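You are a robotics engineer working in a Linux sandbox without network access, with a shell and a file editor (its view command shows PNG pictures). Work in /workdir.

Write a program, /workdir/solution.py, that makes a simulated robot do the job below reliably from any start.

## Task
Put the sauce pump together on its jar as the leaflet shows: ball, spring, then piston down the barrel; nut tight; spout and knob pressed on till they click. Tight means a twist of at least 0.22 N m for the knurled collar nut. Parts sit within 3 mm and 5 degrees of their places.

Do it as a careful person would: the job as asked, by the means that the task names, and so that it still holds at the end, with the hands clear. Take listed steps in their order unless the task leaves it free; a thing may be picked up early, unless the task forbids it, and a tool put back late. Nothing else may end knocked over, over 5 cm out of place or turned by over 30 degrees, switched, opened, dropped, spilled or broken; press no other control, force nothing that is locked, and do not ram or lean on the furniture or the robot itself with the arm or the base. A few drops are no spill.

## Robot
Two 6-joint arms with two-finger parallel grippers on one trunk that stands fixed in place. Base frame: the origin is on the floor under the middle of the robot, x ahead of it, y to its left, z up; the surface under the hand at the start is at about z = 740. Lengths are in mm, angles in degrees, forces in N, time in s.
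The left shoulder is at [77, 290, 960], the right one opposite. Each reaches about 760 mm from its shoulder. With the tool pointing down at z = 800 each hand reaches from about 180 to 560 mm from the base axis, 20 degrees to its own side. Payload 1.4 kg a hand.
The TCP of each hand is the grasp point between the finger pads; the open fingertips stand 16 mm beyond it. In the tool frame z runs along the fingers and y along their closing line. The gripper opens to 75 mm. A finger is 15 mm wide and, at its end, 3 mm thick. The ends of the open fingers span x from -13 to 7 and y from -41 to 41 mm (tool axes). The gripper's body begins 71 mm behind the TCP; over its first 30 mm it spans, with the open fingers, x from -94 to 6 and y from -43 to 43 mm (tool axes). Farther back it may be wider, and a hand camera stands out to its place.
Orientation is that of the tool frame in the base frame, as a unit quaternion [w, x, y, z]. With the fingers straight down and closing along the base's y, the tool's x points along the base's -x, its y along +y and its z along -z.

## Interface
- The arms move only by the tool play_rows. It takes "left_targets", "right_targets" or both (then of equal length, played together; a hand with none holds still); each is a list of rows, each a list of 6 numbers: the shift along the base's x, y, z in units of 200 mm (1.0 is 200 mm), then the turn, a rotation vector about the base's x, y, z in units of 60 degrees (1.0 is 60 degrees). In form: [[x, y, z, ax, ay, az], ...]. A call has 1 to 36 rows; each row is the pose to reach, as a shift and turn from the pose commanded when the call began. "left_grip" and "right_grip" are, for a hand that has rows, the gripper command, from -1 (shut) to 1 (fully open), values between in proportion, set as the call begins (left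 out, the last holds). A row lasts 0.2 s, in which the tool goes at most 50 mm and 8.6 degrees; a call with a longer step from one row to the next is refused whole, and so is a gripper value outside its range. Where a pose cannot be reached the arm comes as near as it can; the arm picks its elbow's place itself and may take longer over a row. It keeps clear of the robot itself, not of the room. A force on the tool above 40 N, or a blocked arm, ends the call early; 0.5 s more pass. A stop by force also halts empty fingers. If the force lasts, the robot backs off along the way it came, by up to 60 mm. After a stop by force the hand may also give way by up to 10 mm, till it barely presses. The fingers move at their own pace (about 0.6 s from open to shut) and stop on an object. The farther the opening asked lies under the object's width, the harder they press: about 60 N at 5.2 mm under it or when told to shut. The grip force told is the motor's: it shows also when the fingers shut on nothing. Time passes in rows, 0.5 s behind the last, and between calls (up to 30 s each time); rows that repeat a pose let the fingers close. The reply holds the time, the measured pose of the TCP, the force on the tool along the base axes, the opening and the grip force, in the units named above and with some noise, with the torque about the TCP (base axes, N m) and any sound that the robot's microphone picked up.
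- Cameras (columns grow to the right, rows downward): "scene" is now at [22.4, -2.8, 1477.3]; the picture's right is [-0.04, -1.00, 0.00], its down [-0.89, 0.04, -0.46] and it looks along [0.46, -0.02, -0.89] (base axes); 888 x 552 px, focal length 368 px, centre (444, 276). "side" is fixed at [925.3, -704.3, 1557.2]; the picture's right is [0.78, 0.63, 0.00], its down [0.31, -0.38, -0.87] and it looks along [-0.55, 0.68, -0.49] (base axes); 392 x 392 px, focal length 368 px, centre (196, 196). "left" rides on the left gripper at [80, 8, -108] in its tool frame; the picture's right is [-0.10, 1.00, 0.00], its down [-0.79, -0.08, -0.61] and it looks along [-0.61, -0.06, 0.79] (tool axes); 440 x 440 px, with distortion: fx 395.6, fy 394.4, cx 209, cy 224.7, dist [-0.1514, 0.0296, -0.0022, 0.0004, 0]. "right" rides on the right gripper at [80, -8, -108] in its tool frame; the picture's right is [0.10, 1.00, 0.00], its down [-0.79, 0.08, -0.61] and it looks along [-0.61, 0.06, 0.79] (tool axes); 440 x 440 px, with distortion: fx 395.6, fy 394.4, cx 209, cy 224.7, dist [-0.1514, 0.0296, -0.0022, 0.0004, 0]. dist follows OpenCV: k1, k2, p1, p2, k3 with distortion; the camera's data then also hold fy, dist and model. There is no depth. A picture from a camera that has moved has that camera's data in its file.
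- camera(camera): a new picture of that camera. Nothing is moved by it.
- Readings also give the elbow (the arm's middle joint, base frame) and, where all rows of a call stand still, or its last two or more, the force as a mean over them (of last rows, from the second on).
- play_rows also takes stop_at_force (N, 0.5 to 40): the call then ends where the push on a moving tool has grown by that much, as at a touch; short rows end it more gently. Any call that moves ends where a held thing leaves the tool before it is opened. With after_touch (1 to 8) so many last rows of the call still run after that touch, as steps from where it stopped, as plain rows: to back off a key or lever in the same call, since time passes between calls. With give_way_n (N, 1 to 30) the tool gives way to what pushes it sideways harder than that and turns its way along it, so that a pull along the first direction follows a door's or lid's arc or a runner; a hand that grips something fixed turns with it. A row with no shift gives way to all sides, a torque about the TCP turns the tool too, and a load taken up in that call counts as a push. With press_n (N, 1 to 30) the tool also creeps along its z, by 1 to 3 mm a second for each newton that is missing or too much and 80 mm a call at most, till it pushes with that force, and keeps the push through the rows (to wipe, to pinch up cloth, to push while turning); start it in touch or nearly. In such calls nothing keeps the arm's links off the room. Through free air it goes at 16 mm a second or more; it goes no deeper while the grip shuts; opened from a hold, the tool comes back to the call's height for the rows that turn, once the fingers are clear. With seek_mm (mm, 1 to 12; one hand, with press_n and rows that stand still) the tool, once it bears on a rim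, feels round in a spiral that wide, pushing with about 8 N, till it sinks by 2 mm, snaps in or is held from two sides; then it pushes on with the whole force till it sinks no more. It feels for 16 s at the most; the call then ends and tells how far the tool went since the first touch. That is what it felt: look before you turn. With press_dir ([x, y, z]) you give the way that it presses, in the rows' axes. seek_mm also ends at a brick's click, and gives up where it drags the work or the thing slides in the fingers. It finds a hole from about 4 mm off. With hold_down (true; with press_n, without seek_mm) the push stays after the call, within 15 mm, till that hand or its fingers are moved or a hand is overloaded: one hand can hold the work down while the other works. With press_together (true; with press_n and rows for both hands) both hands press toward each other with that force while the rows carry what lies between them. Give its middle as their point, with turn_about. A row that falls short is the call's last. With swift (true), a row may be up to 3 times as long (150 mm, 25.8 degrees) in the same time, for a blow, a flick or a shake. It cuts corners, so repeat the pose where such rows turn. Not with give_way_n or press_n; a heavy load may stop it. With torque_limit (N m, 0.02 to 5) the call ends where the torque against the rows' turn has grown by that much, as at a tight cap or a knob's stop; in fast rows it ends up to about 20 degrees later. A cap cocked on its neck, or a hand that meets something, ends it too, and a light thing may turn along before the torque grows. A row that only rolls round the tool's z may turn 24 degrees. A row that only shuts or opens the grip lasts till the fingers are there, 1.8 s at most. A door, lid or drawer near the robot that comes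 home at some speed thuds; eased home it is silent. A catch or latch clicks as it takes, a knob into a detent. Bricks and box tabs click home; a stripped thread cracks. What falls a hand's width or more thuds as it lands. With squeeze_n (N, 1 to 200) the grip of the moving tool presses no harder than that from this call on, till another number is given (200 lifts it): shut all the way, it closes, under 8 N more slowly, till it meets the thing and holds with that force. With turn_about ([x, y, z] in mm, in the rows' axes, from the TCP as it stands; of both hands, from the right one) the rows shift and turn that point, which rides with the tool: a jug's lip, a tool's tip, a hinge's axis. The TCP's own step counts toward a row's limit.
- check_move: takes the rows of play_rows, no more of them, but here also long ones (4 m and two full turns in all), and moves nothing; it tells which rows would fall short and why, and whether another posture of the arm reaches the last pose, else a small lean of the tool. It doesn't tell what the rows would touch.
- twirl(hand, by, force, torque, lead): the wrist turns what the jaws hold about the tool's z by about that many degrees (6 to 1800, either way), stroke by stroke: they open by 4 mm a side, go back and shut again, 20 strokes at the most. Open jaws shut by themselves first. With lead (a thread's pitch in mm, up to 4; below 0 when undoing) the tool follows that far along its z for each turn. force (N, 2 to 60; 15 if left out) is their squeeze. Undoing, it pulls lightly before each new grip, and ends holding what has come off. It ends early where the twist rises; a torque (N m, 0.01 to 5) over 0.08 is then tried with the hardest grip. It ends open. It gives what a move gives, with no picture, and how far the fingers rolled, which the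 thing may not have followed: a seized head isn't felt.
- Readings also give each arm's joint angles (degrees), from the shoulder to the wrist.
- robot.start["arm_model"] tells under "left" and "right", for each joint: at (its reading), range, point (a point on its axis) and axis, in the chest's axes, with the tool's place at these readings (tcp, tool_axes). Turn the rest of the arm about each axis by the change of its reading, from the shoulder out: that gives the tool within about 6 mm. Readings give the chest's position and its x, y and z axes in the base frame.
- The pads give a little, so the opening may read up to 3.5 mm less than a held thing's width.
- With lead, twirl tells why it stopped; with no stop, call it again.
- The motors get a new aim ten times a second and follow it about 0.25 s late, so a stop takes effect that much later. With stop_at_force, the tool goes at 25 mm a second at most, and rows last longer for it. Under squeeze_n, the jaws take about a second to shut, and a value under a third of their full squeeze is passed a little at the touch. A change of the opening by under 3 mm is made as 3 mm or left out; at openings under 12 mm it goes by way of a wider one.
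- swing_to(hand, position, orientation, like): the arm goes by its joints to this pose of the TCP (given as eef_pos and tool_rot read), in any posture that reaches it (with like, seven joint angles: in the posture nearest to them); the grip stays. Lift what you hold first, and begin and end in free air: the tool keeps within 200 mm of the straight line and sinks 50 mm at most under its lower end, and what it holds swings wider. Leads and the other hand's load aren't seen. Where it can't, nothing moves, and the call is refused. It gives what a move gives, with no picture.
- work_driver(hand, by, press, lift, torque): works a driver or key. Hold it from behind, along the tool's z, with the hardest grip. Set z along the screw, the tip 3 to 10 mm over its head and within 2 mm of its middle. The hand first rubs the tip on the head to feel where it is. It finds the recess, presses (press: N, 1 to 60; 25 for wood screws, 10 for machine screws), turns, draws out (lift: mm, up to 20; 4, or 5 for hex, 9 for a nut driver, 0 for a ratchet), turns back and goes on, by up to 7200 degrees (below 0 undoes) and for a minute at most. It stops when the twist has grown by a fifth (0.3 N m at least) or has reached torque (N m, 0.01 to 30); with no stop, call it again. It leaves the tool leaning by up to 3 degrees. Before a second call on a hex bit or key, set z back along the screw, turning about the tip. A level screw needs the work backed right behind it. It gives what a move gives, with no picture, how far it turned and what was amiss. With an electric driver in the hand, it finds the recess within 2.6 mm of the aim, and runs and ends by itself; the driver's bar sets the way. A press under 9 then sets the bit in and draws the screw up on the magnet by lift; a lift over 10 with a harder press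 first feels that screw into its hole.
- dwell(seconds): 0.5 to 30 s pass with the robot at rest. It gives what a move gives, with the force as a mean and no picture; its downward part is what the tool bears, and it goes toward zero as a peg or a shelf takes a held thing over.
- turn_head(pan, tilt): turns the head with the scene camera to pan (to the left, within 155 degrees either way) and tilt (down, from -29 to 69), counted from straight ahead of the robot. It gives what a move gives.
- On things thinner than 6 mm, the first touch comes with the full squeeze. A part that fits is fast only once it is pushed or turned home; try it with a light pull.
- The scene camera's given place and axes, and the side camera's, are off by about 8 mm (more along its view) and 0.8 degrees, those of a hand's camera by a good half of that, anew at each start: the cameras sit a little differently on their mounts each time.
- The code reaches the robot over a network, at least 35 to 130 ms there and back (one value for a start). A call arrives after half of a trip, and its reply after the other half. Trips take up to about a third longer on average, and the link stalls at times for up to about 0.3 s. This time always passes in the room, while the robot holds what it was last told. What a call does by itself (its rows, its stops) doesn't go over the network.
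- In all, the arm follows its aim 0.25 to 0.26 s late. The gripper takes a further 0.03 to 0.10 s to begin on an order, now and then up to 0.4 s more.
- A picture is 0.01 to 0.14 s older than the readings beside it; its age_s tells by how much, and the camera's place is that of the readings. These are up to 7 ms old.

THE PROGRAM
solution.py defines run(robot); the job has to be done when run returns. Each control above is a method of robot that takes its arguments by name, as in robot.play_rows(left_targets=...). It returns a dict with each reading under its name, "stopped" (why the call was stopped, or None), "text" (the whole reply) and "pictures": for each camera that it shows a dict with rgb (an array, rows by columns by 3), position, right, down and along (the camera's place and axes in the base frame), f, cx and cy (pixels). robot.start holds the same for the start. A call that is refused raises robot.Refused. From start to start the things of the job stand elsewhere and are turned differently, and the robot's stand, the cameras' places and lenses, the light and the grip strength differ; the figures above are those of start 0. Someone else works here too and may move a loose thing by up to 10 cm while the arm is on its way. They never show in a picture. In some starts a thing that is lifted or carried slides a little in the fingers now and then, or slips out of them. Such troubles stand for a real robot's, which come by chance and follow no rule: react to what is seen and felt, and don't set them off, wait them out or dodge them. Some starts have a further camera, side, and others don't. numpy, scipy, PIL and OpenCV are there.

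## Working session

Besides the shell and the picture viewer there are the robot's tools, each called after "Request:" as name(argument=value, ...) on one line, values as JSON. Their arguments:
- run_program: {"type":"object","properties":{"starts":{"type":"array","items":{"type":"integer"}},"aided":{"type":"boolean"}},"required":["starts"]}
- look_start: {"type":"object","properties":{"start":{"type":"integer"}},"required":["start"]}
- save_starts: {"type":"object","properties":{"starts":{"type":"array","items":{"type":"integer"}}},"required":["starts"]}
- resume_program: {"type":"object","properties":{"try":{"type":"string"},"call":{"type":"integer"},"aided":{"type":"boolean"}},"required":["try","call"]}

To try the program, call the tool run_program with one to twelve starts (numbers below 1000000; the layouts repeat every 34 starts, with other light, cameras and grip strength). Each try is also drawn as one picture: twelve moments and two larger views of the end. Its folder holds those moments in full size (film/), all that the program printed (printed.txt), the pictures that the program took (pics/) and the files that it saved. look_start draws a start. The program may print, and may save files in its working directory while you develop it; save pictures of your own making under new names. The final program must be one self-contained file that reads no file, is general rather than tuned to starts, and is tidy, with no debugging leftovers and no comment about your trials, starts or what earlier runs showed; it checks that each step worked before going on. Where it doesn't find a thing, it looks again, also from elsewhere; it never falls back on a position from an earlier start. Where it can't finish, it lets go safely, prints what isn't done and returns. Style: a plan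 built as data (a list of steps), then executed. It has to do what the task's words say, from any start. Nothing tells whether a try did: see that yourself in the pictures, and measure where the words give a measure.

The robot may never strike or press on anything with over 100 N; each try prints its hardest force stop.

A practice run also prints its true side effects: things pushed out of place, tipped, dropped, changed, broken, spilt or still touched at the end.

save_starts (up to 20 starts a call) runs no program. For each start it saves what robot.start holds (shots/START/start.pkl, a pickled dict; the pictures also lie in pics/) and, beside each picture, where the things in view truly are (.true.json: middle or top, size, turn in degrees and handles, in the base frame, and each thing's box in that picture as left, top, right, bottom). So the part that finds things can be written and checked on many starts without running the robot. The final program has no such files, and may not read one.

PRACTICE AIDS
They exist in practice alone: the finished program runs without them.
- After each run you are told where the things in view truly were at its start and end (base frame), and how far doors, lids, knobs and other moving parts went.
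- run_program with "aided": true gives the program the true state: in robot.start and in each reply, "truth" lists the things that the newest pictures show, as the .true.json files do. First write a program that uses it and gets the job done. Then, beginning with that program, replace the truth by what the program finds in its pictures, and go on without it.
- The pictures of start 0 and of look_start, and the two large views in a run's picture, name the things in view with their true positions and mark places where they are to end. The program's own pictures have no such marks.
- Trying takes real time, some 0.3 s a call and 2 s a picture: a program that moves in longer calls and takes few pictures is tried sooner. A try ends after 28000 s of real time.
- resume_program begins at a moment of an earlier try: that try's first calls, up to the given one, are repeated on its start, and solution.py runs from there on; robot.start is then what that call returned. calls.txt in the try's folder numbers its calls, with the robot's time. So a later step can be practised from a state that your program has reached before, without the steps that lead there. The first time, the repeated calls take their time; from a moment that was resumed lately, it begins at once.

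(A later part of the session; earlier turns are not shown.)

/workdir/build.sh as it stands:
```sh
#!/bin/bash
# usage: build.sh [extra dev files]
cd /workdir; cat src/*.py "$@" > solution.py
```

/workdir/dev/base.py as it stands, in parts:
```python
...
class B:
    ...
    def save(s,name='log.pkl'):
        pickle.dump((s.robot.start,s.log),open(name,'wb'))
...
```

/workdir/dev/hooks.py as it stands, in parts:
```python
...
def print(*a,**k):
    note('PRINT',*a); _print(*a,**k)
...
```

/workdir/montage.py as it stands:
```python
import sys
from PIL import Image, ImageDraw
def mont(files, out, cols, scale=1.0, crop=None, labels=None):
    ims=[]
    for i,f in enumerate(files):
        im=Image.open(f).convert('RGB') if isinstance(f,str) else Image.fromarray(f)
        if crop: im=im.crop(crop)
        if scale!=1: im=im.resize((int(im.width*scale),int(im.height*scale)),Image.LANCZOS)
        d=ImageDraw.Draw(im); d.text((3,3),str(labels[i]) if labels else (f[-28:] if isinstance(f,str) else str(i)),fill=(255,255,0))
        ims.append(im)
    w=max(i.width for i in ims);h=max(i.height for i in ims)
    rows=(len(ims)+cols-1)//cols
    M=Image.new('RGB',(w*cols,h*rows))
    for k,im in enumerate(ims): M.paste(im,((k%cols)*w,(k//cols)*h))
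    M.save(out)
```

```bash
cd /workdir && cat src/k_job.py dev/hooks.py dev/smoke.py dev/lib.py
```

```text
# ---------------------------------------------------------------- the job

PITCH = 3.0         # of the nut's thread
TIGHT = 0.42        # N m read at the hand; friction in the wrist is part of that
ATTEMPTS = 7


@dataclass(frozen=True)
class Step:
    text: str
    action: object
    part: str = None
    seat: Seat = None


class Job(Hands):
    """The actions that the plan's steps name. Each may be called again after it has failed."""

    def __init__(self, robot):
        super().__init__(robot)
        self.fitted = {}

    def find_parts(self, step):
        if "jar" in self.eyes.sure and abs(self.scout.label) > 0.1:
            self.scout.review(PARTS)
        else:
            self.scout.survey()

    def fetch(self, name, seat):
        """Gets a part into a hand that can put it into its seat, setting it down between if need be."""
        for _ in range(5):
            stop = seat
            if self.held is None:
                self.scout.review([part for part in PARTS if part not in self.fitted])
                grasp, stop = self.planner.next_move(name, seat)
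                note("==", name, grasp.hand, grasp.cost, "lean", angle_between(grasp.T[:3, 2], -UP), "w", grasp.hold.width, "to", stop.holder)
                X = inverse(self.planner.seat_pose(seat)) @ self.belief.where(name)
                inside = norm(X[:2, 3]) < 20 and X[2, 3] > -10
                self.pick(name, grasp, max(APPROACH[-1], inside * (seat.mouth + 14 - X[2, 3])))
            stop = self.planner.next_stop(name, self.grasp, seat, stop)
            if stop is seat:
                for part in self.fitted:
                    self.belief.loosen(part, spread_of(0.25, 0.05, 0.3, 0.2))
                return Fitting(self, seat)
            self.put_aside(stop)
        raise Failed(f"the {name} cannot be taken in a way that suits its place")

    def put_aside(self, stop):
        fitting = Fitting(self, stop)
        fitting.set_down()
        fitting.release()
        self.scout.recheck(fitting.name, fitting.hand)

    def put_in(self, step):
        fitting = self.fetch(step.part, step.seat)
        fitting.insert()
        fitting.release()
        if step.part in HIDDEN:
            self.scout.lose(step.part)
        else:
            fitting.verify()
        self.note_fitted(step)

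    def press_on(self, step):
        fitting = self.fetch(step.part, step.seat)
        heard_before = len(self.rig.sounds)
        fitting.insert(spare=4.5)
        if not fitting.press_till_click(heard_before):
            raise Failed(f"the {step.part} did not click")
        fitting.release()
        self.note_fitted(step)
        try:
            fitting.verify()
        except Failed as why:
            print(f"the {step.part} has clicked, though {why}")
            self.eyes.sure.add(step.part)

    def note_fitted(self, step):
        self.fitted[step.part] = step.seat

    def screw_tight(self, step):
        rig, belief, name = self.rig, self.belief, step.part

        def height():
            return (inverse(self.planner.seat_pose(step.seat)) @ belief.where(name))[2, 3]

        grasp, spins = self.planner.strokes(name, max(height(), 0))
        hand, stroke, squeeze = grasp.hand, spins[0] - spins[-1], 17.0
        note("== strokes", hand, "lean", angle_between(grasp.T[:3, 2], -UP), stroke, "height", height())

        def tools(turns, start_height):
            heights = np.maximum(start_height - (spins[0] - turns) / 360 * PITCH, 0) - 0.5
            centre = place_of(self.planner.seat_pose(step.seat), np.zeros(3))
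            return shifted(spun(pose(p=centre), turns, grasp.T), np.outer(heights, UP))

        self.space.park(OTHER[hand])
        over = shifted(tools(spins, height())[len(spins) // 2], 14 * UP)
        if norm(belief.tool(hand)[:3, 3] - over[:3, 3]) > 0:
            rig.set_gap(hand, OPEN, 200)
        self.space.reach(hand, [over])
        self.eyes.look(hand)
        back, free_twists = spins[len(spins) // 2::-1], []
        for _ in range(int(1700 / stroke) + 2):
            level = height()
            rig.go(hand, belief.motors_for(hand, shifted(tools(back, 0), max(level, 0) * UP))[0])
            rig.settle(hand, tools(spins, level)[0], 1.0)
            rig.set_gap(hand, 0, squeeze)
            if not self.grips(hand, grasp.hold):
                raise Failed(f"the fingers did not close on the {name}")
            twists, path = [], belief.motors_for(hand, tools(spins, level))[0]
            for part in np.array_split(path[1:], int(stroke / 50) + 1):
                rig.go(hand, part, hold=2)
                twists.append(rig.twist(hand))
                if twists[-1] > TIGHT + 0.1:
                    break
            note("stroke", level, np.array(twists) * 100, rig.gap(hand), rig.squeeze(hand), rig.force(hand))
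            held_with = rig.squeeze(hand)
            rig.set_gap(hand, OPEN, 200)
            back = spins[:len(spins) * len(twists) // (int(stroke / 50) + 1)][::-1]
            belief.value[name] = shifted(belief.value[name], -min(stroke / 360 * PITCH, max(level, 0)) * UP)
            belief.loosen(name, spread_of(0.1, 0.5, 0.3, 0))
            self.eyes.look(hand)
            if max(twists) > TIGHT:
                break
            if max(twists) > 0.2 or held_with < 11:
                squeeze = min(squeeze + 3, 32)
        else:
            raise Failed(f"the {name} did not come tight")
        rig.rise(hand, 24)
        note("tight", height())
        if height() > 2.5:
            raise Failed(f"the {name} has jammed before its end")
        self.note_fitted(step)

    def clear_hands(self, step):
        for hand in BASES:
            self.space.park(hand)

    def give_up(self):
        """Puts down what is held, if that can be done, and takes the hands away."""
        for action in (self.free_hands, self.put_down_anywhere, lambda: self.clear_hands(None)):
            try:
                action()
            except Failed as why:
                print(f"while stopping: {why}")

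    def put_down_anywhere(self):
        if self.held:
            self.put_aside(self.planner.next_stop(self.held, self.grasp, None, None))


def seat(holder, z, mouth=0.0, **details):
    return Seat(holder, pose(p=z * UP), mouth, **details)


PLAN = [
    Step("find the parts", Job.find_parts),
    Step("lay the lid on the jar", Job.put_in, "lid", seat("jar", 112, 8, spins=(0, 180))),
    Step("hang the barrel in the lid", Job.put_in, "barrel", seat("lid", -68, 100)),
    Step("put the ball down the barrel", Job.put_in, "ball", seat("barrel", 3.5, 106.5, least_drop=104)),
    Step("put the spring down the barrel", Job.put_in, "spring", seat("barrel", 24, 86, least_drop=44)),
    Step("put the piston down the barrel", Job.put_in, "piston", seat("barrel", 88, 22)),
    Step("slide the bush down the rod", Job.put_in, "bush", seat("barrel", 103.8, 71, guide="piston")),
    Step("set the nut on the lid's neck", Job.put_in, "nut", seat("lid", 29.5, 77.5, guide="piston")),
    Step("screw the nut tight", Job.screw_tight, "nut", seat("lid", 20.5)),
    Step("press the spout on, over the label", Job.press_on, "spout",
         seat("piston", 70, 17, spins=(0,), facing="jar")),
    Step("press the knob on", Job.press_on, "knob", seat("spout", 30, 9)),
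    Step("take the hands away", Job.clear_hands),
]


def carry_out(job, step):
    """Tries a step until it works; tells whether it did."""
    for attempt in range(ATTEMPTS):
        try:
            if attempt:
                job.free_hands()
            step.action(job, step)
            return True
        except Failed as why:
            print(f"{step.text}: {why}")
    return False


def run(robot):
    job = Job(robot)
    for number, step in enumerate(PLAN):
        if not carry_out(job, step):
            job.give_up()
            print("not done: " + "; ".join(left.text for left in PLAN[number:]))
            return
    print("The pump is together.")

# ---- dev hooks
import time,pickle,traceback
np.set_printoptions(precision=1,suppress=True,linewidth=200)
SH={'sauce pump jar':'jar','pump lid':'lid','pump barrel':'barrel','steel valve ball':'ball','pump spring':'spring','pump piston':'piston','yellow guide bush':'bush','knurled collar nut':'nut','pump spout':'spout','brown pump knob':'knob','green pump board':'board','sauce pump leaflet':'leaflet'}
LOG=open('log.txt','w'); TRUTH={}; NPIC=[0]; NCALL=[0]; T0=time.time()
def note(*a):
    _print('[%d]'%NCALL[0],*[round(float(x),2) if isinstance(x,(float,np.floating)) else x for x in a],file=LOG,flush=True)
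_print=print
def print(*a,**k):
    note('PRINT',*a); _print(*a,**k)
class Spy:
    def __init__(s,robot): s.r=robot; s.start=robot.start; s.Refused=robot.Refused; s.see(robot.start)
    def see(s,r):
        for t in r.get('truth') or []: TRUTH[SH.get(t['name'],t['name'])]=t
    def __getattr__(s,n):
        def f(**k):
            NCALL[0]+=1; r=getattr(s.r,n)(**k); s.see(r)
            if n=='check_move' and 'fall short' in r['text']: note('CHECK',r['text'][:160].replace('\n',' '))
            if n not in('camera','check_move','turn_head'):
                if r.get('stopped') or n!='play_rows' or 'out of reach' in r['text'] or 'sound' in r['text'] or 'hear' in r['text']:
                    note('REPLY',n,r.get('stopped'),' | '.join(l for l in r['text'].split('\n') if not l.startswith(('left_','right_','chest','head','time_s','stops so','left joints','right joints')))[:300])
            return r
        return f
PEND=[None]
def flush():
    if PEND[0] is None: return
    im,name,txt=PEND[0]; PEND[0]=None
    if 'scene' not in name: im=np.ascontiguousarray(im[::-1,::-1])
    cv2.imwrite(name,im[...,::-1],[cv2.IMWRITE_JPEG_QUALITY,80])
_shoot=Eyes.shoot
def shoot(s,camera):
    flush(); NPIC[0]+=1; PEND[0]=None; pic=_shoot(s,camera)
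    im=cv2.resize((255*(pic.rgb/255)**.75).astype(np.uint8),None,fx=2,fy=2,interpolation=cv2.INTER_CUBIC)
    m=cv2.resize((pic.clear<9e3).astype(np.uint8),None,fx=2,fy=2,interpolation=cv2.INTER_NEAREST); im[(m>0)&(cv2.erode(m,np.ones((3,3)))==0)]=(0,255,255)
    PEND[0]=(im,'o%03d_%s.jpg'%(NPIC[0],camera),[]); return pic
Eyes.shoot=shoot
_track=Eyes.track
def track(s,pic,names,*a,**k):
    fits=_track(s,pic,names,*a,**k); b=s.belief
    if fits: note('pic',NPIC[0],pic.camera,' '.join('%s%s %.2f/%.0f'%('' if f.accepted else '!',n,f.matched,f.surprise) for n,f in fits.items()))
    for n,f in fits.items():
        v=View(pic,SHAPES[n],b.relative(n,pic.camera)[0],s.hiders(n,pic.camera))
        if len(v.rows)==0 or PEND[0] is None: continue
        P_,uv,_=v.lines(v.T)
        for u in uv[pic.shows(uv,P_[:,2])]: cv2.circle(PEND[0][0],tuple(np.rint((u+.5)*2-.5).astype(int).tolist()),1,(255,0,255) if f.accepted else (255,0,0),-1)
    return fits
Eyes.track=track
def tell(b,names):
    for n in names:
        if n in TRUTH and n in b.value: t=TRUTH[n]; T=b.where(n); note('TRUTH',n,t['centre'],t['foot_top_z'],'yaw',t['yaw'],'tilt',t.get('tilt'),'belief',place_of(T,SHAPES[n].middle),T[2,3],heading(T[:3,0])+90,tilt_of(T))
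def checkpoint(job,k):
    rig=job.rig; r,pic=rig.robot,job.eyes.picture; rig.robot=job.eyes.picture=None
    rig.reply={a:v for a,v in rig.reply.items() if a not in('pictures','truth')}
    D=lambda o,skip:{a:v for a,v in o.__dict__.items() if a not in skip}
    links=('rig','belief','space','eyes','planner','scout','finder','robot')
    S={a:D(o,links) for a,o in dict(job=job,rig=rig,belief=job.belief,eyes=job.eyes,scout=job.scout,space=job.space).items()}
    S['job']={**S['job'],'fitted':list(job.fitted),'held':None,'grasp':None}
    pickle.dump((k,NPIC[0],S),open('cp%02d_%d.pkl'%(k,NCALL[0]),'wb')); rig.robot=r; job.eyes.picture=pic
def restore(robot,f):
    NCALL[0]=int(f.split('_')[-1][:-4]); spy=Spy(robot); spy.start=pickle.load(open('/workdir/shots/%d/start.pkl'%(int(f.split('start')[1].split('/')[0])%34),'rb'))
    job=Job(spy); k,NPIC[0],S=pickle.load(open(f,'rb'))
    for a,o in dict(job=job,rig=job.rig,belief=job.belief,eyes=job.eyes,scout=job.scout,space=job.space).items(): o.__dict__.update(S[a])
    job.fitted={s.part:s.seat for s in PLAN[:k] if s.part}
    return job,k
RESUME=None; UNTIL=99
def run(robot):
    job,k=restore(robot,RESUME) if RESUME else (Job(Spy(robot)),0)
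    try:
        for number,step in enumerate(PLAN):
            if number<k or number>=UNTIL: continue
            note('#### STEP',number,step.text,'t',job.rig.reply['time_s'],'real',round(time.time()-T0))
            if not carry_out(job,step):
                job.give_up(); print('not done: from',step.text); return
            tell(job.belief,[step.part] if step.part else PARTS if number==0 else [])
            checkpoint(job,number+1)
        print('The pump is together.')
    except Exception:
        note('CRASH',traceback.format_exc()); raise
    finally: flush(); note('END t',job.rig.reply['time_s'],'real',round(time.time()-T0))
# kinematic stand-in for the robot: catches crashes and planning failures.  usage: smoke.py START [checkpoint]
import sys,os,pickle,json,glob,numpy as np,time
sys.path.insert(0,'/workdir')
from scipy.spatial.transform import Rotation as Ro
from tr import truth
os.makedirs('/tmp/smoke'+sys.argv[1],exist_ok=True); os.chdir('/tmp/smoke'+sys.argv[1])
src=''.join(open(f).read() for f in sorted(glob.glob('/workdir/src/*.py'))+['/workdir/dev/hooks.py']); open('all.py','w').write(src)
exec(compile(src,os.getcwd()+'/all.py','exec'))
lib=open('/workdir/dev/lib.py').read(); exec(lib[lib.index('def tpose'):lib.index('def overlay')]); exec(open('/workdir/dev/world.py').read())
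i=int(sys.argv[1]); JOB=[None]
class R:
    class Refused(Exception): pass
    def __init__(s):
        s.start=pickle.load(open(f'/workdir/shots/{i%34}/start.pkl','rb')); s.r={k:v for k,v in s.start.items() if k!='pictures'}
        s.T={h:reading_pose(s.start,h) for h in('left','right')}
        s.m={h:inverse(s.T[h])@camera_pose(s.start['pictures'][h]) for h in s.T}; s.n=0; s.sq=0
    def rep(s,text=''):
        for h,T in s.T.items():
            q=Ro.from_matrix(T[:3,:3]).as_quat(); s.r[h+'_eef_pos']=T[:3,3].tolist(); s.r[h+'_tool_rot']=[q[3],*q[:3]]
        s.r['time_s']=s.n*.2
        return {**s.r,'stopped':None,'text':text,'pictures':{}}
    def play_rows(s,**k):
        f=sys._getframe(); names=[]; grasp=None
        while f: names.append(f.f_code.co_name); grasp=grasp or f.f_locals.get('grasp'); f=f.f_back
        for h in s.T:
            if h+'_targets' in k:
                rows=np.array(k[h+'_targets'])*np.r_[[200]*3,[60]*3]; assert 1<=len(rows)<=36
                Ts=np.array([s.T[h]]+[nudged(s.T[h],r) for r in rows]); d=difference(Ts[1:],Ts[:-1])
                assert norm(d[:,:3]).max()<50 and norm(d[:,3:]).max()<8.6,d
                if solve(h,Ts[1:])[1].min()<-2.5: note('CHECK ROOM',solve(h,Ts[1:])[1].min(),names[2:8])
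                s.T[h]=Ts[-1]; s.n+=len(rows)+2.5
                if h+'_grip' in k:
                    g=(k[h+'_grip']+1)*37.5; s.r[h+'_finger_gap']=g or grasp.hold.width-1; s.r[h+'_finger_force']=0 if g else 15; s.sq+=(g==0 and 'screw_tight' in names)
                s.r[h+'_moment']=[0,0,.6*(s.sq>3)]
        return s.rep('heard: snap' if 'press_till_click' in names else '')
    def check_move(s,**k): return {'text':'every row is in reach'}
    def camera(s,camera):
        d=dict(s.start['pictures'][camera]); d['rgb']=d['rgb'][:24,:24]
        if camera in s.T:
            C=s.T[camera]@s.m[camera]; d.update(position=C[:3,3],right=C[:3,0],down=C[:3,1],along=C[:3,2])
        return {'pictures':{camera:d},'text':''}
    def __getattr__(s,n): return lambda **k: s.rep()
Eyes.shoot=lambda s,c: setattr(s,'picture',type('P',(),{'camera':c})) or s.picture
Eyes.track=lambda s,p,names,*a: {n:Fit(None,None,.9,.9,1,1,True) for n in names}
Scout.check=lambda s,p,n: (s.found_from.pop(n),s.eyes.sure.add(n))
def survey(s):
    b=s.belief
    if sys.argv[2:]:
        S=pickle.load(open(sys.argv[2],'rb'))[2]['belief']; keep=(b.motors,b.links,b.nominal_mount); b.__dict__.update(S); b.motors,b.links,b.nominal_mount=keep
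    else:
        T=truth(i%34); fill(b,T); b.put('scene',pose(p=[20,0,1477]),np.eye(6))
    s.eyes.sure.update(s.space.things()); s.label=1
    for h in BASES: s.space.park(h)
Scout.survey=survey
PITCH=9.
r=R(); t=time.time(); run(r); LOG.flush()
os.system("grep -E '==|CHECK|END' log.txt | cut -d' ' -f2- | tr '\\n' ';'; echo")
import glob,pickle,sys,time
sys.path.insert(0,'/workdir')
_src=''.join(open(f).read() for f in sorted(glob.glob('/workdir/src/*.py')))
open('/tmp/all_src.py','w').write(_src)
exec(compile(_src,'/tmp/all_src.py','exec'))
from tr import truth
from montage import mont
np.set_printoptions(precision=2,suppress=True,linewidth=170)
def tpose(n,t):
    """pose of an upright thing from truth"""
    c=np.array(t['centre'],float); y=t['yaw']
    if n=='spout':
        R=about(2,y-90.); return pose(R,[*(c-R@[42,0,0])[:2],760])
    if n=='board': return pose(about(2,y+90.),[c[0],c[1],750])
    if n=='leaflet':
        R=about(2,y+90.); return pose(R,[*(c-R@[95,0,0])[:2],740])
    return pose(about(2,y-90. if n in('jar','lid') else 0.),[c[0],c[1],t['foot_top_z'][0]])
def overlay(pic,items,scale=3,crop=None,gamma=.75):
    im=cv2.resize((255*(pic.rgb/255)**gamma).astype(np.uint8),None,fx=scale,fy=scale,interpolation=cv2.INTER_CUBIC)
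    b=cv2.resize((pic.clear<9e3).astype(np.uint8),None,fx=scale,fy=scale,interpolation=cv2.INTER_NEAREST); im[(b>0)&(cv2.erode(b,np.ones((3,3)))==0)]=(0,255,255)
    for view,col in items:
        if len(view.rows)==0: continue
        P_,uv,_=view.lines(view.T)
        for u in uv[pic.shows(uv,P_[:,2])]: cv2.circle(im,tuple(np.rint((u+.5)*scale-.5).astype(int).tolist()),1,col,-1)
    if crop is not None:
        (u,v),r=crop; im=cv2.getRectSubPix(im,(int(2*r*scale),)*2,((u+.5)*scale,(v+.5)*scale))
    return im if pic.camera=='scene' else np.ascontiguousarray(im[::-1,::-1])
```

```bash
cd /workdir && ./build.sh dev/hooks.py
```

```text
(no output)
```

Request:
run_program(starts=[2,12], aided=true)

```text
start 2: the program ran to its end; ended at 2198 s after 954 calls; force stops 0; side effects: none; picture: runs/021_start2/film.png
truly, at the start (base frame, mm): sauce pump jar middle [298.0, 121.0, 810.0], turned -17.0 degrees; pump lid middle [478.0, 456.0, 766.0], turned -99.0 degrees; pump barrel middle [220.0, 304.0, 805.0], turned -90.0 degrees; steel valve ball middle [278.0, 283.0, 772.0], turned -87.0 degrees; pump spring middle [328.0, 328.0, 782.0], turned -166.0 degrees; pump piston middle [373.0, -1.0, 793.0], turned 114.0 degrees; yellow guide bush middle [475.0, 149.0, 762.0], turned 178.0 degrees; knurled collar nut middle [257.0, -120.0, 765.0], turned 65.0 degrees; pump spout middle [431.0, -195.0, 779.0], turned -67.0 degrees; brown pump knob middle [335.0, -111.0, 760.0], turned -151.0 degrees; green pump board middle [365.0, 127.0, 759.0], turned -87.0 degrees; sauce pump leaflet middle [718.0, 399.0, 873.0], turned -77.0 degrees
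truly, at the end (base frame, mm): sauce pump jar middle [298.0, 121.0, 810.0], turned -17.0 degrees; pump lid middle [298.0, 121.0, 878.0], turned 163.0 degrees; pump barrel middle [298.0, 121.0, 849.0], turned -162.0 degrees; pump spring middle [298.0, 121.0, 850.0], turned 145.0 degrees; pump piston middle [298.0, 120.0, 925.0], turned 130.0 degrees; yellow guide bush middle [298.0, 120.0, 910.0], turned 178.0 degrees; knurled collar nut middle [298.0, 121.0, 898.0], turned 88.0 degrees; pump spout middle [431.0, -195.0, 779.0], turned -67.0 degrees; brown pump knob middle [335.0, -111.0, 760.0], turned -151.0 degrees; green pump board middle [365.0, 127.0, 759.0], turned -87.0 degrees; sauce pump leaflet middle [718.0, 399.0, 873.0], turned -77.0 degrees
hang the barrel in the lid: the spout was not found
press the spout on, over the label: the spout is not where it was
press the spout on, over the label: the spout was not found
press the spout on, over the label: no free way for the left arm
press the spout on, over the label: no free way for the left arm
press the spout on, over the label: no free way for the left arm
press the spout on, over the label: no free way for the left arm
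press the spout on, over the label: no free way for the left arm
while stopping: no free way for the left arm
not done: from press the spout on, over the label

start 12: the program ran to its end; ended at 79 s after 89 calls; force stops 0; side effects: none; picture: runs/021_start12/film.png
truly, at the start (base frame, mm): sauce pump jar middle [405.0, -50.0, 810.0], turned -121.0 degrees; pump lid middle [543.0, 369.0, 766.0], turned -173.0 degrees; pump barrel middle [522.0, 146.0, 805.0], turned -113.0 degrees; steel valve ball middle [415.0, 160.0, 772.0], turned -90.0 degrees; pump spring middle [440.0, 337.0, 782.0], turned -112.0 degrees; pump piston middle [635.0, -224.0, 793.0], turned 106.0 degrees; yellow guide bush middle [636.0, -52.0, 762.0], turned 68.0 degrees; knurled collar nut middle [395.0, -261.0, 765.0], turned 163.0 degrees; pump spout middle [546.0, -324.0, 779.0], turned -70.0 degrees; brown pump knob middle [555.0, -233.0, 760.0], turned 60.0 degrees; green pump board middle [495.0, 0.0, 759.0], turned -90.0 degrees
truly, at the end (base frame, mm): sauce pump jar middle [405.0, -50.0, 810.0], turned -121.0 degrees; pump lid middle [543.0, 369.0, 766.0], turned -173.0 degrees; pump barrel middle [522.0, 146.0, 805.0], turned -113.0 degrees; steel valve ball middle [415.0, 160.0, 772.0], turned -90.0 degrees; pump spring middle [440.0, 337.0, 782.0], turned -112.0 degrees; pump piston middle [635.0, -224.0, 793.0], turned 106.0 degrees; yellow guide bush middle [636.0, -52.0, 762.0], turned 68.0 degrees; knurled collar nut middle [395.0, -261.0, 765.0], turned 163.0 degrees; pump spout middle [546.0, -324.0, 779.0], turned -70.0 degrees; brown pump knob middle [555.0, -233.0, 760.0], turned 60.0 degrees; green pump board middle [495.0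, 0.0, 759.0], turned -90.0 degrees
find the parts: no free way for the right arm
find the parts: no free way for the right arm
find the parts: no free way for the right arm
find the parts: no free way for the right arm
find the parts: no free way for the right arm
find the parts: no free way for the right arm
find the parts: no free way for the right arm
while stopping: no free way for the right arm
not done: from find the parts
```

```bash
cd /workdir; cut -c1-220 runs/021_start12/log.txt | head -70
```

```text
[0] #### STEP 0 find the parts t 0.0 real 0
[6] pic 1 scene board 0.89/1 !ring 0.53/0 tee 0.84/0 peg 0.86/1
[6] find leaflet 4 0.91: 0.93/0.96/0.74
[6] pic 1 scene leaflet 0.93/1
[6] find jar 4 0.83: 0.91/0.68/1.00
[6] pic 1 scene jar 0.91/1
[6] find lid 4 0.86: 0.89/0.92/1.00
[6] pic 1 scene lid 0.89/0
[6] find nut 4 0.84: 0.89/0.79/1.00
[6] pic 1 scene nut 0.89/1
[6] find bush 1 0.87: 0.89/0.97/1.00
[6] pic 1 scene bush 0.89/4
[6] find knob 4 0.77: 0.88/0.55/1.00
[6] pic 1 scene knob 0.88/0
[6] find piston 1 0.76: 0.91/0.54/1.00
[6] pic 1 scene piston 0.91/0
[6] find barrel 4 0.52: 0.59/0.89/0.91
[6] pic 1 scene !barrel 0.51/3
[6] find spring 4 0.85: 0.88/0.99/0.74
[6] pic 1 scene spring 0.88/0
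[9] pic 2 left jar 0.90/1 board 0.92/1
[12] pic 3 left board 0.86/1 ring 0.80/1 tee 0.78/0
[18] pic 4 right jar 0.90/4 board 0.91/0 ring 0.78/2 peg 0.74/2
[21] pic 5 right board 0.85/3
[21] pic 5 right spout 0.88/3
[21] sure spout [ 545.4 -324.   779.6] 0.91
[21] pic 5 right knob 0.89/0
[21] sure knob [ 554.  -233.3  759.8] 0.0
[21] label 0.51
[24] pic 6 right jar 0.89/4 board 0.90/1 spout 0.88/3 knob 0.83/3
[24] pic 6 right nut 0.88/2
[24] sure nut [ 393.8 -261.2  765.5] 0.01
[27] pic 7 right board 0.77/1 spout 0.84/9 knob 0.85/1
[27] find piston 1 0.76: 0.88/0.53/1.00
[27] pic 7 right piston 0.88/0
[31] pic 8 right board 0.87/3 spout 0.81/7 knob 0.89/3
[31] pic 8 right piston 0.83/1
[31] sure piston [ 634.7 -223.7  793.5] 0.0
[35] pic 9 right board 0.87/0 ring 0.89/2
[35] pic 9 right bush 0.83/1
[35] sure bush [634.9 -51.4 762.2] 0.0
[36] CHECK right hand would fall short: row 27 (row 27: joint 6 at its end (1 is at the shoulder); short by 10.0 mm and 246.0 degrees; another posture of the arm reaches t
[37] CHECK right hand would fall short: row 27 (row 27: joint 6 at its end (1 is at the shoulder); short by 10.0 mm and 246.0 degrees; another posture of the arm reaches t
[38] CHECK right hand would fall short: row 27 (row 27: joint 6 at its end (1 is at the shoulder); short by 10.0 mm and 246.0 degrees; another posture of the arm reaches t
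[39] CHECK right hand would fall short: row 27 (row 27: joint 6 at its end (1 is at the shoulder); short by 10.0 mm and 246.0 degrees; another posture of the arm reaches t
[40] CHECK right hand would fall short: row 27 (row 27: joint 6 at its end (1 is at the shoulder); short by 10.0 mm and 246.0 degrees; another posture of the arm reaches t
[41] CHECK right hand would fall short: row 27 (row 27: joint 6 at its end (1 is at the shoulder); short by 10.0 mm and 246.0 degrees; another posture of the arm reaches t
[41] PRINT find the parts: no free way for the right arm
[42] pic 10 scene jar 0.91/1 board 0.94/1 nut 0.90/1 !ring 0.53/1 bush 0.89/3 spout 0.85/2 piston 0.72/1 knob 0.88/0 tee 0.84/1 peg 0.87/0 leaflet 0.93/1
[43] CHECK right hand would fall short: row 27 (row 27: joint 6 at its end (1 is at the shoulder); short by 10.0 mm and 246.0 degrees; another posture of the arm reaches t
[44] CHECK right hand would fall short: row 27 (row 27: joint 6 at its end (1 is at the shoulder); short by 10.0 mm and 246.0 degrees; another posture of the arm reaches t
[45] CHECK right hand would fall short: row 27 (row 27: joint 6 at its end (1 is at the shoulder); short by 10.0 mm and 246.0 degrees; another posture of the arm reaches t
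[46] CHECK right hand would fall short: row 27 (row 27: joint 6 at its end (1 is at the shoulder); short by 10.0 mm and 246.0 degrees; another posture of the arm reaches t
[47] CHECK right hand would fall short: row 27 (row 27: joint 6 at its end (1 is at the shoulder); short by 10.0 mm and 246.0 degrees; another posture of the arm reaches t
[48] CHECK right hand would fall short: row 27 (row 27: joint 6 at its end (1 is at the shoulder); short by 10.0 mm and 246.0 degrees; another posture of the arm reaches t
[48] PRINT find the parts: no free way for the right arm
[49] pic 11 scene jar 0.90/1 board 0.91/1 nut 0.90/1 !ring 0.53/1 bush 0.89/3 spout 0.85/2 piston 0.70/1 knob 0.88/0 tee 0.83/1 peg 0.87/0 leaflet 0.93/1
[50] CHECK right hand would fall short: row 27 (row 27: joint 6 at its end (1 is at the shoulder); short by 10.0 mm and 246.0 degrees; another posture of the arm reaches t
[51] CHECK right hand would fall short: row 27 (row 27: joint 6 at its end (1 is at the shoulder); short by 10.0 mm and 246.0 degrees; another posture of the arm reaches t
[52] CHECK right hand would fall short: row 27 (row 27: joint 6 at its end (1 is at the shoulder); short by 10.0 mm and 246.0 degrees; another posture of the arm reaches t
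[53] CHECK right hand would fall short: row 27 (row 27: joint 6 at its end (1 is at the shoulder); short by 10.0 mm and 246.0 degrees; another posture of the arm reaches t
[54] CHECK right hand would fall short: row 27 (row 27: joint 6 at its end (1 is at the shoulder); short by 10.0 mm and 246.0 degrees; another posture of the arm reaches t
[55] CHECK right hand would fall short: row 27 (row 27: joint 6 at its end (1 is at the shoulder); short by 10.0 mm and 246.0 degrees; another posture of the arm reaches t
[55] PRINT find the parts: no free way for the right arm
[56] pic 12 scene jar 0.90/1 board 0.91/1 nut 0.91/1 !ring 0.54/1 bush 0.89/3 spout 0.85/1 piston 0.70/1 knob 0.88/0 tee 0.83/1 peg 0.86/0 leaflet 0.93/0
[57] CHECK right hand would fall short: row 27 (row 27: joint 6 at its end (1 is at the shoulder); short by 10.0 mm and 246.0 degrees; another posture of the arm reaches t
[58] CHECK right hand would fall short: row 27 (row 27: joint 6 at its end (1 is at the shoulder); short by 10.0 mm and 246.0 degrees; another posture of the arm reaches t
[59] CHECK right hand would fall short: row 27 (row 27: joint 6 at its end (1 is at the shoulder); short by 10.0 mm and 246.0 degrees; another posture of the arm reaches t
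[60] CHECK right hand would fall short: row 27 (row 27: joint 6 at its end (1 is at the shoulder); short by 10.0 mm and 246.0 degrees; another posture of the arm reaches t
[61] CHECK right hand would fall short: row 27 (row 27: joint 6 at its end (1 is at the shoulder); short by 10.0 mm and 246.0 degrees; another posture of the arm reaches t
```

```bash
cd /workdir && wc runs/021_start2/log.txt; cut -c1-200 runs/021_start2/log.txt | head -130
```

```text
  800  8074 44263 runs/021_start2/log.txt
[0] #### STEP 0 find the parts t 0.0 real 0
[6] pic 1 scene board 0.91/3 ring 0.92/1 tee 0.81/1 peg 0.79/1
[6] find leaflet 4 0.93: 0.94/0.96/1.00
[6] pic 1 scene leaflet 0.94/0
[6] find jar 4 0.84: 0.92/0.70/1.00
[6] pic 1 scene jar 0.92/2
[6] find lid 4 0.85: 0.88/0.90/1.00
[6] pic 1 scene lid 0.88/0
[6] find nut 4 0.88: 0.92/0.85/1.00
[6] pic 1 scene nut 0.92/0
[6] find bush 1 0.85: 0.88/0.98/1.00
[6] pic 1 scene bush 0.86/1
[6] find knob 1 0.77: 0.91/0.44/1.00
[6] pic 1 scene knob 0.91/0
[6] find piston 1 0.83: 0.90/0.72/1.00
[6] pic 1 scene piston 0.90/0
[6] find barrel 4 0.74: 0.87/0.51/1.00
[6] pic 1 scene barrel 0.87/3
[6] find spring 4 0.90: 0.91/0.99/1.00
[6] pic 1 scene spring 0.91/0
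[9] pic 2 left jar 0.90/3 board 0.87/2
[12] pic 3 left board 0.85/1 ring 0.89/3
[18] pic 4 right jar 0.91/3 board 0.81/1 ring 0.86/1
[21] pic 5 right board 0.87/2
[21] pic 5 right knob 0.90/1
[21] sure knob [ 333.8 -112.6  759.8] 0.0
[21] label -0.77
[24] pic 6 right board 0.88/1 knob 0.90/0
[24] pic 6 right spout 0.81/1
[24] sure spout [ 430.3 -195.5  779.3] 0.61
[27] pic 7 right board 0.89/0 knob 0.91/3
[27] pic 7 right nut 0.82/1
[27] sure nut [ 255.8 -121.6  765.5] 0.01
[27] pic 7 right piston 0.90/1
[27] sure piston [372.9  -1.8 793.5] 0.01
[32] pic 8 left board 0.86/0 ring 0.93/0 piston 0.87/1
[32] find bush 1 0.77: 0.79/0.92/1.00
[32] pic 8 left bush 0.79/0
[35] pic 9 left board 0.85/0 ring 0.89/1
[35] pic 9 left bush 0.82/4
[35] sure bush [475.1 148.2 762.2] 0.01
[38] pic 10 left jar 0.85/1 board 0.82/0 tee 0.80/1 peg 0.88/1
[38] pic 10 left ball 0.83/0
[38] sure ball [277.6 282.8 772. ] 0.34
[38] pic 10 left spring 0.87/3
[38] sure spring [327.  327.5 781.6] 0.01
[41] pic 11 left board 0.83/0 tee 0.80/1 spring 0.90/2 ball 0.77/1
[41] pic 11 left barrel 0.84/2
[41] sure barrel [219.4 304.6 804.8] 0.01
[44] pic 12 left board 0.85/2
[44] pic 12 left lid 0.89/1
[44] sure lid [479.3 455.  766. ] 0.01
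[44] TRUTH lid [478.0, 456.0, 766.0] [750.0, 782.0] yaw -99.0 tilt 0 belief [479.3 455.  766. ] 749.99 260.8 0.01
[44] TRUTH nut [257.0, -120.0, 765.0] [750.0, 781.0] yaw 65.0 tilt 0 belief [ 255.8 -121.3  765.5] 750.0 90.01 0.01
[44] TRUTH bush [475.0, 149.0, 762.0] [750.0, 774.0] yaw 178.0 tilt 0 belief [475.5 148.  762.2] 750.03 89.99 0.01
[44] TRUTH knob [335.0, -111.0, 760.0] [750.0, 770.0] yaw -151.0 tilt 0 belief [ 333.3 -111.9  759.8] 749.99 90.0 0.0
[44] TRUTH piston [373.0, -1.0, 793.0] [750.0, 837.0] yaw 114.0 tilt 0 belief [372.7  -1.8 793.5] 750.01 90.01 0.01
[44] TRUTH barrel [220.0, 304.0, 805.0] [750.0, 860.0] yaw -90.0 tilt 0 belief [220.  304.7 804.8] 750.0 90.01 0.01
[44] TRUTH spout [431.0, -195.0, 779.0] [758.0, 799.0] yaw -67.0 tilt 0 belief [ 430.2 -195.3  779.4] 760.0 -67.6 0.72
[44] TRUTH spring [328.0, 328.0, 782.0] [750.0, 814.0] yaw -166.0 tilt 0 belief [327.9 327.5 781.6] 749.51 89.98 0.0
[44] TRUTH ball [278.0, 283.0, 772.0] [765.0, 780.0] yaw -87.0 tilt 0 belief [278.1 282.9 772. ] 764.47 92.51 0.14
[44] #### STEP 1 lay the lid on the jar t 77.9 real 116
[45] pic 13 scene jar 0.92/2 lid 0.88/0 board 0.93/4 nut 0.92/0 ring 0.92/0 barrel 0.87/2 bush 0.85/2 spout 0.84/2 piston 0.90/0 knob 0.91/0 tee 0.80/1 peg 0.85/3 spring 0.91/0 ball 0.77/12 leaflet 0.
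[45] == lid left 0.43 lean 0.0 w 42.6 to jar
[49] pic 14 left lid 0.87/0
[51] pic 15 left lid 0.86/1
[52] at grasp lid [ 0.  -0.4  0.4  0.   0.   0. ]
[53] gap 42.9 58.6
[55] pic 16 left lid 0.87/0
[55] in hand [-0.3  0.   0.3  0.2  0.4  0.1] 42.9
[62] pic 17 left board 0.82/0 bush 0.88/2
[62] pic 17 left lid 0.87/0
[63] pic 18 right jar 0.86/11 board 0.79/1 barrel 0.81/6 bush 0.78/1 tee 0.80/0 peg 0.86/4 ball 0.62/9 leaflet 0.93/3
[63] pic 18 right lid 0.88/2
[63] in hand [-0.6  0.1  0.6 -0.1  0.1 -0.1] 42.9
[63] miss [-1.9  0.5 22.4  0.4  0.5  0.2]
[69] pic 19 left board 0.82/1
[69] pic 19 left lid 0.87/0
[70] pic 20 right jar 0.85/8 board 0.83/1 barrel 0.81/4 bush 0.77/1 tee 0.77/1 peg 0.85/3 ball 0.67/9
[70] pic 20 right lid 0.79/2
[70] in hand [-0.5  0.1  0.5 -0.1  0.  -0.1] 42.9
[70] miss [-0.   0.6  0.3  0.1  0.3 -0.1]
[71] entry [ -0.9  -1.1   1.1   0.5   1.4 180. ] [-1.2  0.4  0.1] drop 0.0
[72] down [  -0.1    0.2    0.     0.     0.1 -179.9] [ 1.  -1.2  1.9]
[75] pic 21 left lid 0.88/0 board 0.79/0 piston 0.73/1
[76] pic 22 right jar 0.67/1 lid 0.70/1 board 0.80/1 barrel 0.82/2 bush 0.76/2 tee 0.81/1 peg 0.86/5 ball 0.61/1
[76] seated lid [ -0.7  -0.1   0.4   0.1   0.1 179.9]
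[76] TRUTH lid [298.0, 122.0, 878.0] [862.0, 894.0] yaw 163.0 tilt 0 belief [297.5 120.8 878.3] 862.33 163.17 0.12
[76] #### STEP 2 hang the barrel in the lid t 131.1 real 203
[77] pic 23 scene jar 0.88/2 lid 0.89/1 board 0.89/6 barrel 0.87/3 !spout 0.31/1 piston 0.88/1 tee 0.83/5 peg 0.85/3 spring 0.85/0 ball 0.83/13 leaflet 0.90/1
[84] pic 24 scene jar 0.87/1 lid 0.90/0 board 0.94/2 nut 0.92/0 ring 0.91/0 barrel 0.87/2 bush 0.85/2 piston 0.90/0 knob 0.91/0 tee 0.79/0 peg 0.84/2 spring 0.91/0 ball 0.86/7 leaflet 0.94/1
[84] find spout 4 0.87: 0.87/0.99/0.90
[84] pic 24 scene spout 0.87/0
[87] pic 25 right board 0.85/8 piston 0.89/6 knob 0.90/1
[87] pic 25 right !spout 0.46/16
[87] find spout 4 0.83: 0.87/0.88/0.88
[87] pic 25 right spout 0.87/6
[90] pic 26 right board 0.85/1 knob 0.91/2
[90] pic 26 right !spout 0.39/29
[90] find spout 4 0.88: 0.90/0.98/0.89
[90] pic 26 right spout 0.90/8
[93] pic 27 right board 0.81/0 piston 0.88/1 knob 0.89/0
[93] pic 27 right !spout 0.45/16
[93] find spout 4 0.79: 0.87/0.87/0.87
[93] pic 27 right spout 0.84/6
[96] pic 28 right board 0.85/0 knob 0.89/1
[96] pic 28 right !spout 0.42/45
[96] find spout 3 0.88: 0.90/0.96/0.89
[96] pic 28 right spout 0.90/7
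[99] pic 29 right board 0.79/1 piston 0.88/0 knob 0.89/0
[99] pic 29 right !spout 0.44/14
[99] find spout 4 0.81: 0.87/0.86/0.88
[99] pic 29 right spout 0.87/9
[102] pic 30 right board 0.90/3 nut 0.91/2 knob 0.90/2
[102] find spout 4 0.74: 0.81/0.82/0.92
[102] pic 30 right spout 0.81/8
[105] pic 31 right board 0.85/0 knob 0.90/1
[105] pic 31 right !spout 0.45/16
[105] find spout 3 0.88: 0.90/0.97/0.89
[105] pic 31 right spout 0.90/7
[108] pic 32 right board 0.83/0 piston 0.88/0 knob 0.89/0
[108] pic 32 right !spout 0.43/8
[108] find spout 4 0.80: 0.86/0.86/0.88
[108] pic 32 right spout 0.86/10
[111] pic 33 right board 0.86/0 knob 0.90/1
[111] pic 33 right !spout 0.43/45
[111] find spout 4 0.88: 0.90/0.96/0.89
[111] pic 33 right spout 0.90/7
[114] pic 34 right board 0.81/1 piston 0.89/1 knob 0.89/0
[114] pic 34 right !spout 0.45/5
```

```bash
cd /workdir && grep -vE 'pic [0-9]+|find spout|CHECK' runs/021_start2/log.txt | cut -c1-190 | sed -n '42,200p'; grep -c CHECK runs/021_start2/log.txt;  grep CHECK runs/021_start2/log.txt | cut -d' ' -f2- | sort | uniq -c
```

```text
[76] seated lid [ -0.7  -0.1   0.4   0.1   0.1 179.9]
[76] TRUTH lid [298.0, 122.0, 878.0] [862.0, 894.0] yaw 163.0 tilt 0 belief [297.5 120.8 878.3] 862.33 163.17 0.12
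[76] #### STEP 2 hang the barrel in the lid t 131.1 real 203
[247] PRINT hang the barrel in the lid: the spout was not found
[380] sure spout [ 437.8 -190.2  770.2] 0.01
[380] == barrel left 1.49 lean 10.0 w 42 to lid
[388] at grasp barrel [ 0.7  0.4 -0.4 -0.2  0.2 -0.1]
[389] gap 40.7 40.2
[391] in hand [ 0.5  0.2 -0.2 -0.1  0.   0.1] 40.7
[398] in hand [ 0.2  0.3 -0.2 -0.1 -0.   0.1] 40.7
[398] miss [ 3.4  1.  23.4  0.8  0.8  0.8]
[401] in hand [ 0.3  0.3 -0.2 -0.1  0.   0.1] 40.7
[401] miss [-0.7 -0.2 -0.3  0.1  0.4 -0.2]
[402] entry [   0.8    1.3   89.7   -0.7   -1.9 -144.1] [-1.9  0.5 -1.8] drop 0.0
[403] down [   1.2   -0.7   -0.4   -0.1   -0.1 -144.1] [ 1.6 -1.1  0.8]
[407] seated barrel [   1.    -0.9   -0.4   -0.5    0.  -143.9]
[407] TRUTH barrel [298.0, 122.0, 849.0] [794.0, 904.0] yaw -161.0 tilt 0 belief [299.  121.1 848.7] 793.85 19.34 0.43
[407] #### STEP 3 put the ball down the barrel t 1056.1 real 1598
[408] == ball left 0.25 lean 0.0 w 15 to barrel
[416] at grasp ball [ 0.3 -0.2  0.3  0.1  0.  -0. ]
[417] gap 14.1 7.0
[419] in hand [ 0.9 -0.  -0.7  0.1  3.2  0. ] 14.1
[433] in hand [ 1.7 -0.  -2.   0.9 -1.4  0.4] 14.1
[433] miss [-1.2  1.7 25.9 -2.4 -2.5 -0.1]
[437] in hand [ 0.1 -0.1  1.8  0.9 -1.7  0.4] 14.1
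[437] miss [ 1.8 -0.8 -3.7 -0.1 -0.1 -0. ]
[444] in hand [ 0.9 -0.1  3.9  1.   2.9  0.3] 14.1
[444] miss [-0.5  1.  -1.6  2.7  3.9 -0.1]
[449] in hand [ 1.1 -0.1  5.2  1.   4.9  0.3] 14.1
[449] miss [-0.4  0.5 -1.3  1.3  2.  -0.3]
[450] entry [ -1.1  -0.5 101.8   2.4   1.8  47.7] [-1.6  1.2 -0.7] drop 105.5
[451] REPLY play_rows None heard: thud
[452] #### STEP 4 put the spring down the barrel t 1138.2 real 1710
[453] == spring left 0.14 lean 10.0 w 23 to barrel
[462] at grasp spring [-0.2  0.3  0.1  0.2  0.  -0. ]
[463] gap 22.0 16.4
[465] in hand [-0.6 -0.2  0.2  0.2 -0.6 -0.1] 22.0
[476] in hand [ 1.2  0.3 -0.4 -1.3  3.4  0.4] 22.0
[476] miss [-0.7  1.6 22.4  4.2  3.6 -0.7]
[483] in hand [ 1.2  0.3 -0.4 -1.3  3.4  0.4] 22.0
[483] miss [ 0.   0.3 -0.   0.3  0.3 -0.7]
[484] entry [-1.   0.  76.5  1.8  1.1 23.4] [-0.4  0.5  1.5] drop 44.0
[485] down [ 0.1  0.2 41.3  0.4  0.2 23.9] [ 0.8 -1.2 -0.1]
[487] #### STEP 5 put the piston down the barrel t 1200.5 real 1798
[488] == piston left 0.13 lean 10.0 w 12 to barrel
[499] at grasp piston [ 0.2 -0.1 -0.6  0.3  0.1  0. ]
[500] gap 10.6 41.2
[502] in hand [ 1.6 -0.3  0.6  0.5 -0.5 -0.1] 10.6
[510] in hand [ 1.3 -0.1  1.5  0.3 -0.3 -0. ] 10.6
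[510] miss [-1.7 -4.1 21.   1.3  1.2 -1.2]
[514] in hand [ 1.4 -0.   1.7  0.2 -0.  -0. ] 10.6
[514] miss [ 0.1  0.3 -0.4  0.5  0.5  0.2]
[515] entry [-1.  -0.2 13.3  2.   1.1 84.3] [-0.6  0.9  0.8] drop 0.0
[516] down [ 0.1 -0.1  0.2  0.1  0.1 84.2] [ 1.1 -1.1  2. ]
[520] seated piston [-0.5 -0.   0.6 -0.3  0.2 84.2]
[520] TRUTH piston [297.0, 123.0, 925.0] [882.0, 969.0] yaw 130.0 tilt 0 belief [298.9 122.3 925.5] 882.0 104.88 0.19
[520] #### STEP 6 slide the bush down the rod t 1248.5 real 1864
[521] == bush left 1.55 lean 10.0 w 21 to barrel
[529] at grasp bush [ 0.3 -0.   0.8  0.2  0.1  0. ]
[530] gap 19.8 34.0
[532] in hand [ 0.7  0.2  0.9 -0.3  0.7  0.1] 19.8
[539] in hand [ 0.6  0.2  0.9 -0.2  0.7  0.1] 19.8
[539] miss [ 1.6  1.1 20.3  0.7  1.1 -0.2]
[543] in hand [ 0.5  0.2  1.1 -0.2  0.6  0.1] 19.8
[543] miss [-0.1  0.5 -0.7  0.2  0.2  0.4]
[544] entry [-0.2  1.2 61.1  1.7  1.  72.5] [-0.5 -0.1  0.7] drop 0.0
[545] down [ 0.1  0.4  0.1  0.4  0.2 72.2] [ 2.6 -0.8  2.7]
[548] seated bush [-0.   0.5  0.2  0.1 -0.  72.2]
[548] TRUTH bush [298.0, 123.0, 910.0] [898.0, 922.0] yaw -179.0 tilt 0 belief [299.2 122.1 909.8] 897.62 92.48 0.13
[548] #### STEP 7 set the nut on the lid's neck t 1295.5 real 1932
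[549] == nut left 0.42 lean 20.0 w 55.8 to lid
[559] at grasp nut [ 0.5  0.1  0.2  0.3 -0.2  0. ]
[560] gap 54.0 38.1
[562] in hand [-0.6 -0.2 -0.3  0.3 -0.2 -0.2] 54.0
[569] in hand [-0.8 -0.1 -0.1  0.1 -0.3 -0.1] 54.0
[569] miss [ 0.3 -2.  23.   0.4  1.3 -0.7]
[575] in hand [-0.8 -0.1 -0.1 -0.  -0.3 -0. ] 54.0
[575] miss [-0.9 -0.  -0.2  0.7  0.2  0.1]
[577] in hand [-0.7 -0.1 -0.1 -0.  -0.3 -0. ] 54.0
[577] miss [-0.3  0.1 -0.1  0.5  0.2 -0.1]
[578] entry [  1.4  -1.3  68.   -1.1  -2.  -36. ] [ 0.5 -0.1  0.6] drop 0.0
[579] down [  0.3  -0.6   0.2  -0.1  -0.2 -36.1] [ 0.  -1.4  2.5]
[582] seated nut [ -0.2  -0.1   0.3   0.2  -0.1 -36.4]
[582] TRUTH nut [297.0, 122.0, 907.0] [892.0, 923.0] yaw 102.0 tilt 0 belief [298.3 121.1 907.4] 891.91 126.74 0.2
[582] #### STEP 8 screw the nut tight t 1350.2 real 2018
[582] == strokes right lean 28.0 150.0 height 9.25
[598] stroke 9.27 [9. 6. 5. 6.] 55.1 15.9 [-0.9 -3.9 -0.2]
[608] stroke 7.89 [9. 5. 6. 4.] 55.1 16.9 [-0.4 -3.5  0.3]
[619] stroke 6.67 [ 2. 12.  5.  7.] 55.1 16.7 [-0.8 -2.2  0.6]
[629] stroke 5.33 [6. 8. 4. 8.] 55.5 16.8 [-1.4 -4.1  0.3]
[642] stroke 4.14 [5. 9. 3. 4.] 55.5 17.1 [-2.2 -3.   0.6]
[656] stroke 2.92 [10.  4.  5.  1.] 55.5 15.4 [-1.  -2.8 -0.9]
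[666] stroke 1.73 [10.  7.  4.  3.] 55.5 15.8 [-1.9 -4.5  0.1]
[676] stroke 0.43 [25. 79.] 54.7 16.8 [-0.5 -5.2  0.5]
[679] tight 0.12
[679] TRUTH nut [298.0, 121.0, 898.0] [883.0, 914.0] yaw 88.0 tilt 0 belief [299.  120.9 898.1] 882.62 126.23 0.16
[679] #### STEP 9 press the spout on, over the label t 1570.6 real 2366
[680] == spout right 0.66 lean 28.0 w 26 to piston
[685] PRINT press the spout on, over the label: the spout is not where it was
[848] PRINT press the spout on, over the label: the spout was not found
[920] PRINT press the spout on, over the label: no free way for the left arm
[927] PRINT press the spout on, over the label: no free way for the left arm
[934] PRINT press the spout on, over the label: no free way for the left arm
[941] PRINT press the spout on, over the label: no free way for the left arm
[948] PRINT press the spout on, over the label: no free way for the left arm
[954] PRINT while stopping: no free way for the left arm
[954] PRINT not done: from press the spout on, over the label
[954] END t 2182.2 real 3259
39
     36 CHECK left hand would fall short: row 26 (row 26: joint 6 at its end (1 is at the shoulder); short by 12.0 mm and 243.0 degrees; another posture of the arm reaches th
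      3 CHECK right hand would fall short: row 27, 28, 29, 30, 31, 32 (row 27: joint 4 at its end (1 is at the shoulder); short by 14.0 mm and 184.0 degrees; another posture 
```

```bash
cd /workdir && for d in runs/020_* runs/021_*; do echo $d $(stat -c '%w' $d | cut -c12-19) $(ls -l --time-style=full-iso $d | awk '{print substr($7,1,8)}' | sort | sed -n '2p;$p' | tr '\n' ' '); done; nproc; ls runs/021_start2 | head -30; ls runs/021_start2/pics | wc -l; du -sh runs; df -h /workdir | tail -1
```

```text
runs/020_start38 09:53:15 00:00:00 09:53:56
runs/020_start39 09:53:58 00:00:00 09:54:33
runs/020_start40 09:54:05 00:00:00 09:54:40
runs/020_start41 09:52:33 00:00:00 09:53:09
runs/020_start43 09:52:38 00:00:00 09:53:12
runs/020_start45 09:53:26 00:00:00 09:54:07
runs/020_start47 09:53:26 00:00:00 09:54:07
runs/020_start48 09:54:07 00:00:00 09:54:41
runs/020_start50 09:54:06 00:00:00 09:54:41
runs/020_start52 09:53:25 00:00:00 09:54:06
runs/020_start56 09:52:38 00:00:00 09:53:13
runs/020_start60 09:52:38 00:00:00 09:53:11
runs/021_start12 10:10:29 00:00:00 10:13:07
runs/021_start2 10:10:30 00:00:00 11:06:28
2
calls.txt
cp01_44.pkl
cp02_76.pkl
cp03_407.pkl
cp04_452.pkl
cp05_487.pkl
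cp06_520.pkl
cp07_548.pkl
cp08_582.pkl
cp09_679.pkl
film
film.png
log.txt
o001_scene.jpg
o002_left.jpg
o003_left.jpg
o004_right.jpg
o005_right.jpg
o006_right.jpg
o007_right.jpg
o008_left.jpg
o009_left.jpg
o010_left.jpg
o011_left.jpg
o012_left.jpg
o013_scene.jpg
o014_left.jpg
o015_left.jpg
o016_left.jpg
o017_left.jpg
508
839M	runs
/dev/vda        252G  2.7G   79G   4% /
```

```bash
cd /workdir && python3 -c "
from montage import mont
import inspect; print(inspect.getsource(mont))"; ls runs/021_start2/o02*
```

```text
def mont(files, out, cols, scale=1.0, crop=None, labels=None):
    ims=[]
    for i,f in enumerate(files):
        im=Image.open(f).convert('RGB') if isinstance(f,str) else Image.fromarray(f)
        if crop: im=im.crop(crop)
        if scale!=1: im=im.resize((int(im.width*scale),int(im.height*scale)),Image.LANCZOS)
        d=ImageDraw.Draw(im); d.text((3,3),str(labels[i]) if labels else (f[-28:] if isinstance(f,str) else str(i)),fill=(255,255,0))
        ims.append(im)
    w=max(i.width for i in ims);h=max(i.height for i in ims)
    rows=(len(ims)+cols-1)//cols
    M=Image.new('RGB',(w*cols,h*rows))
    for k,im in enumerate(ims): M.paste(im,((k%cols)*w,(k//cols)*h))
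    M.save(out)

runs/021_start2/o020_right.jpg
runs/021_start2/o021_left.jpg
runs/021_start2/o022_right.jpg
runs/021_start2/o023_scene.jpg
runs/021_start2/o024_scene.jpg
runs/021_start2/o025_right.jpg
runs/021_start2/o026_right.jpg
runs/021_start2/o027_right.jpg
runs/021_start2/o028_right.jpg
runs/021_start2/o029_right.jpg
```

```bash
cd /workdir && python3 -c "
from montage import mont
from PIL import Image
d='runs/021_start2/'
a=Image.open(d+'o023_scene.jpg').crop((900,350,1500,950)); a.save('v/a.png')
mont(['v/a.png',d+'o025_right.jpg',d+'o026_right.jpg'],'v/m.png',3,0.62)"
```

```text
(no output)
```

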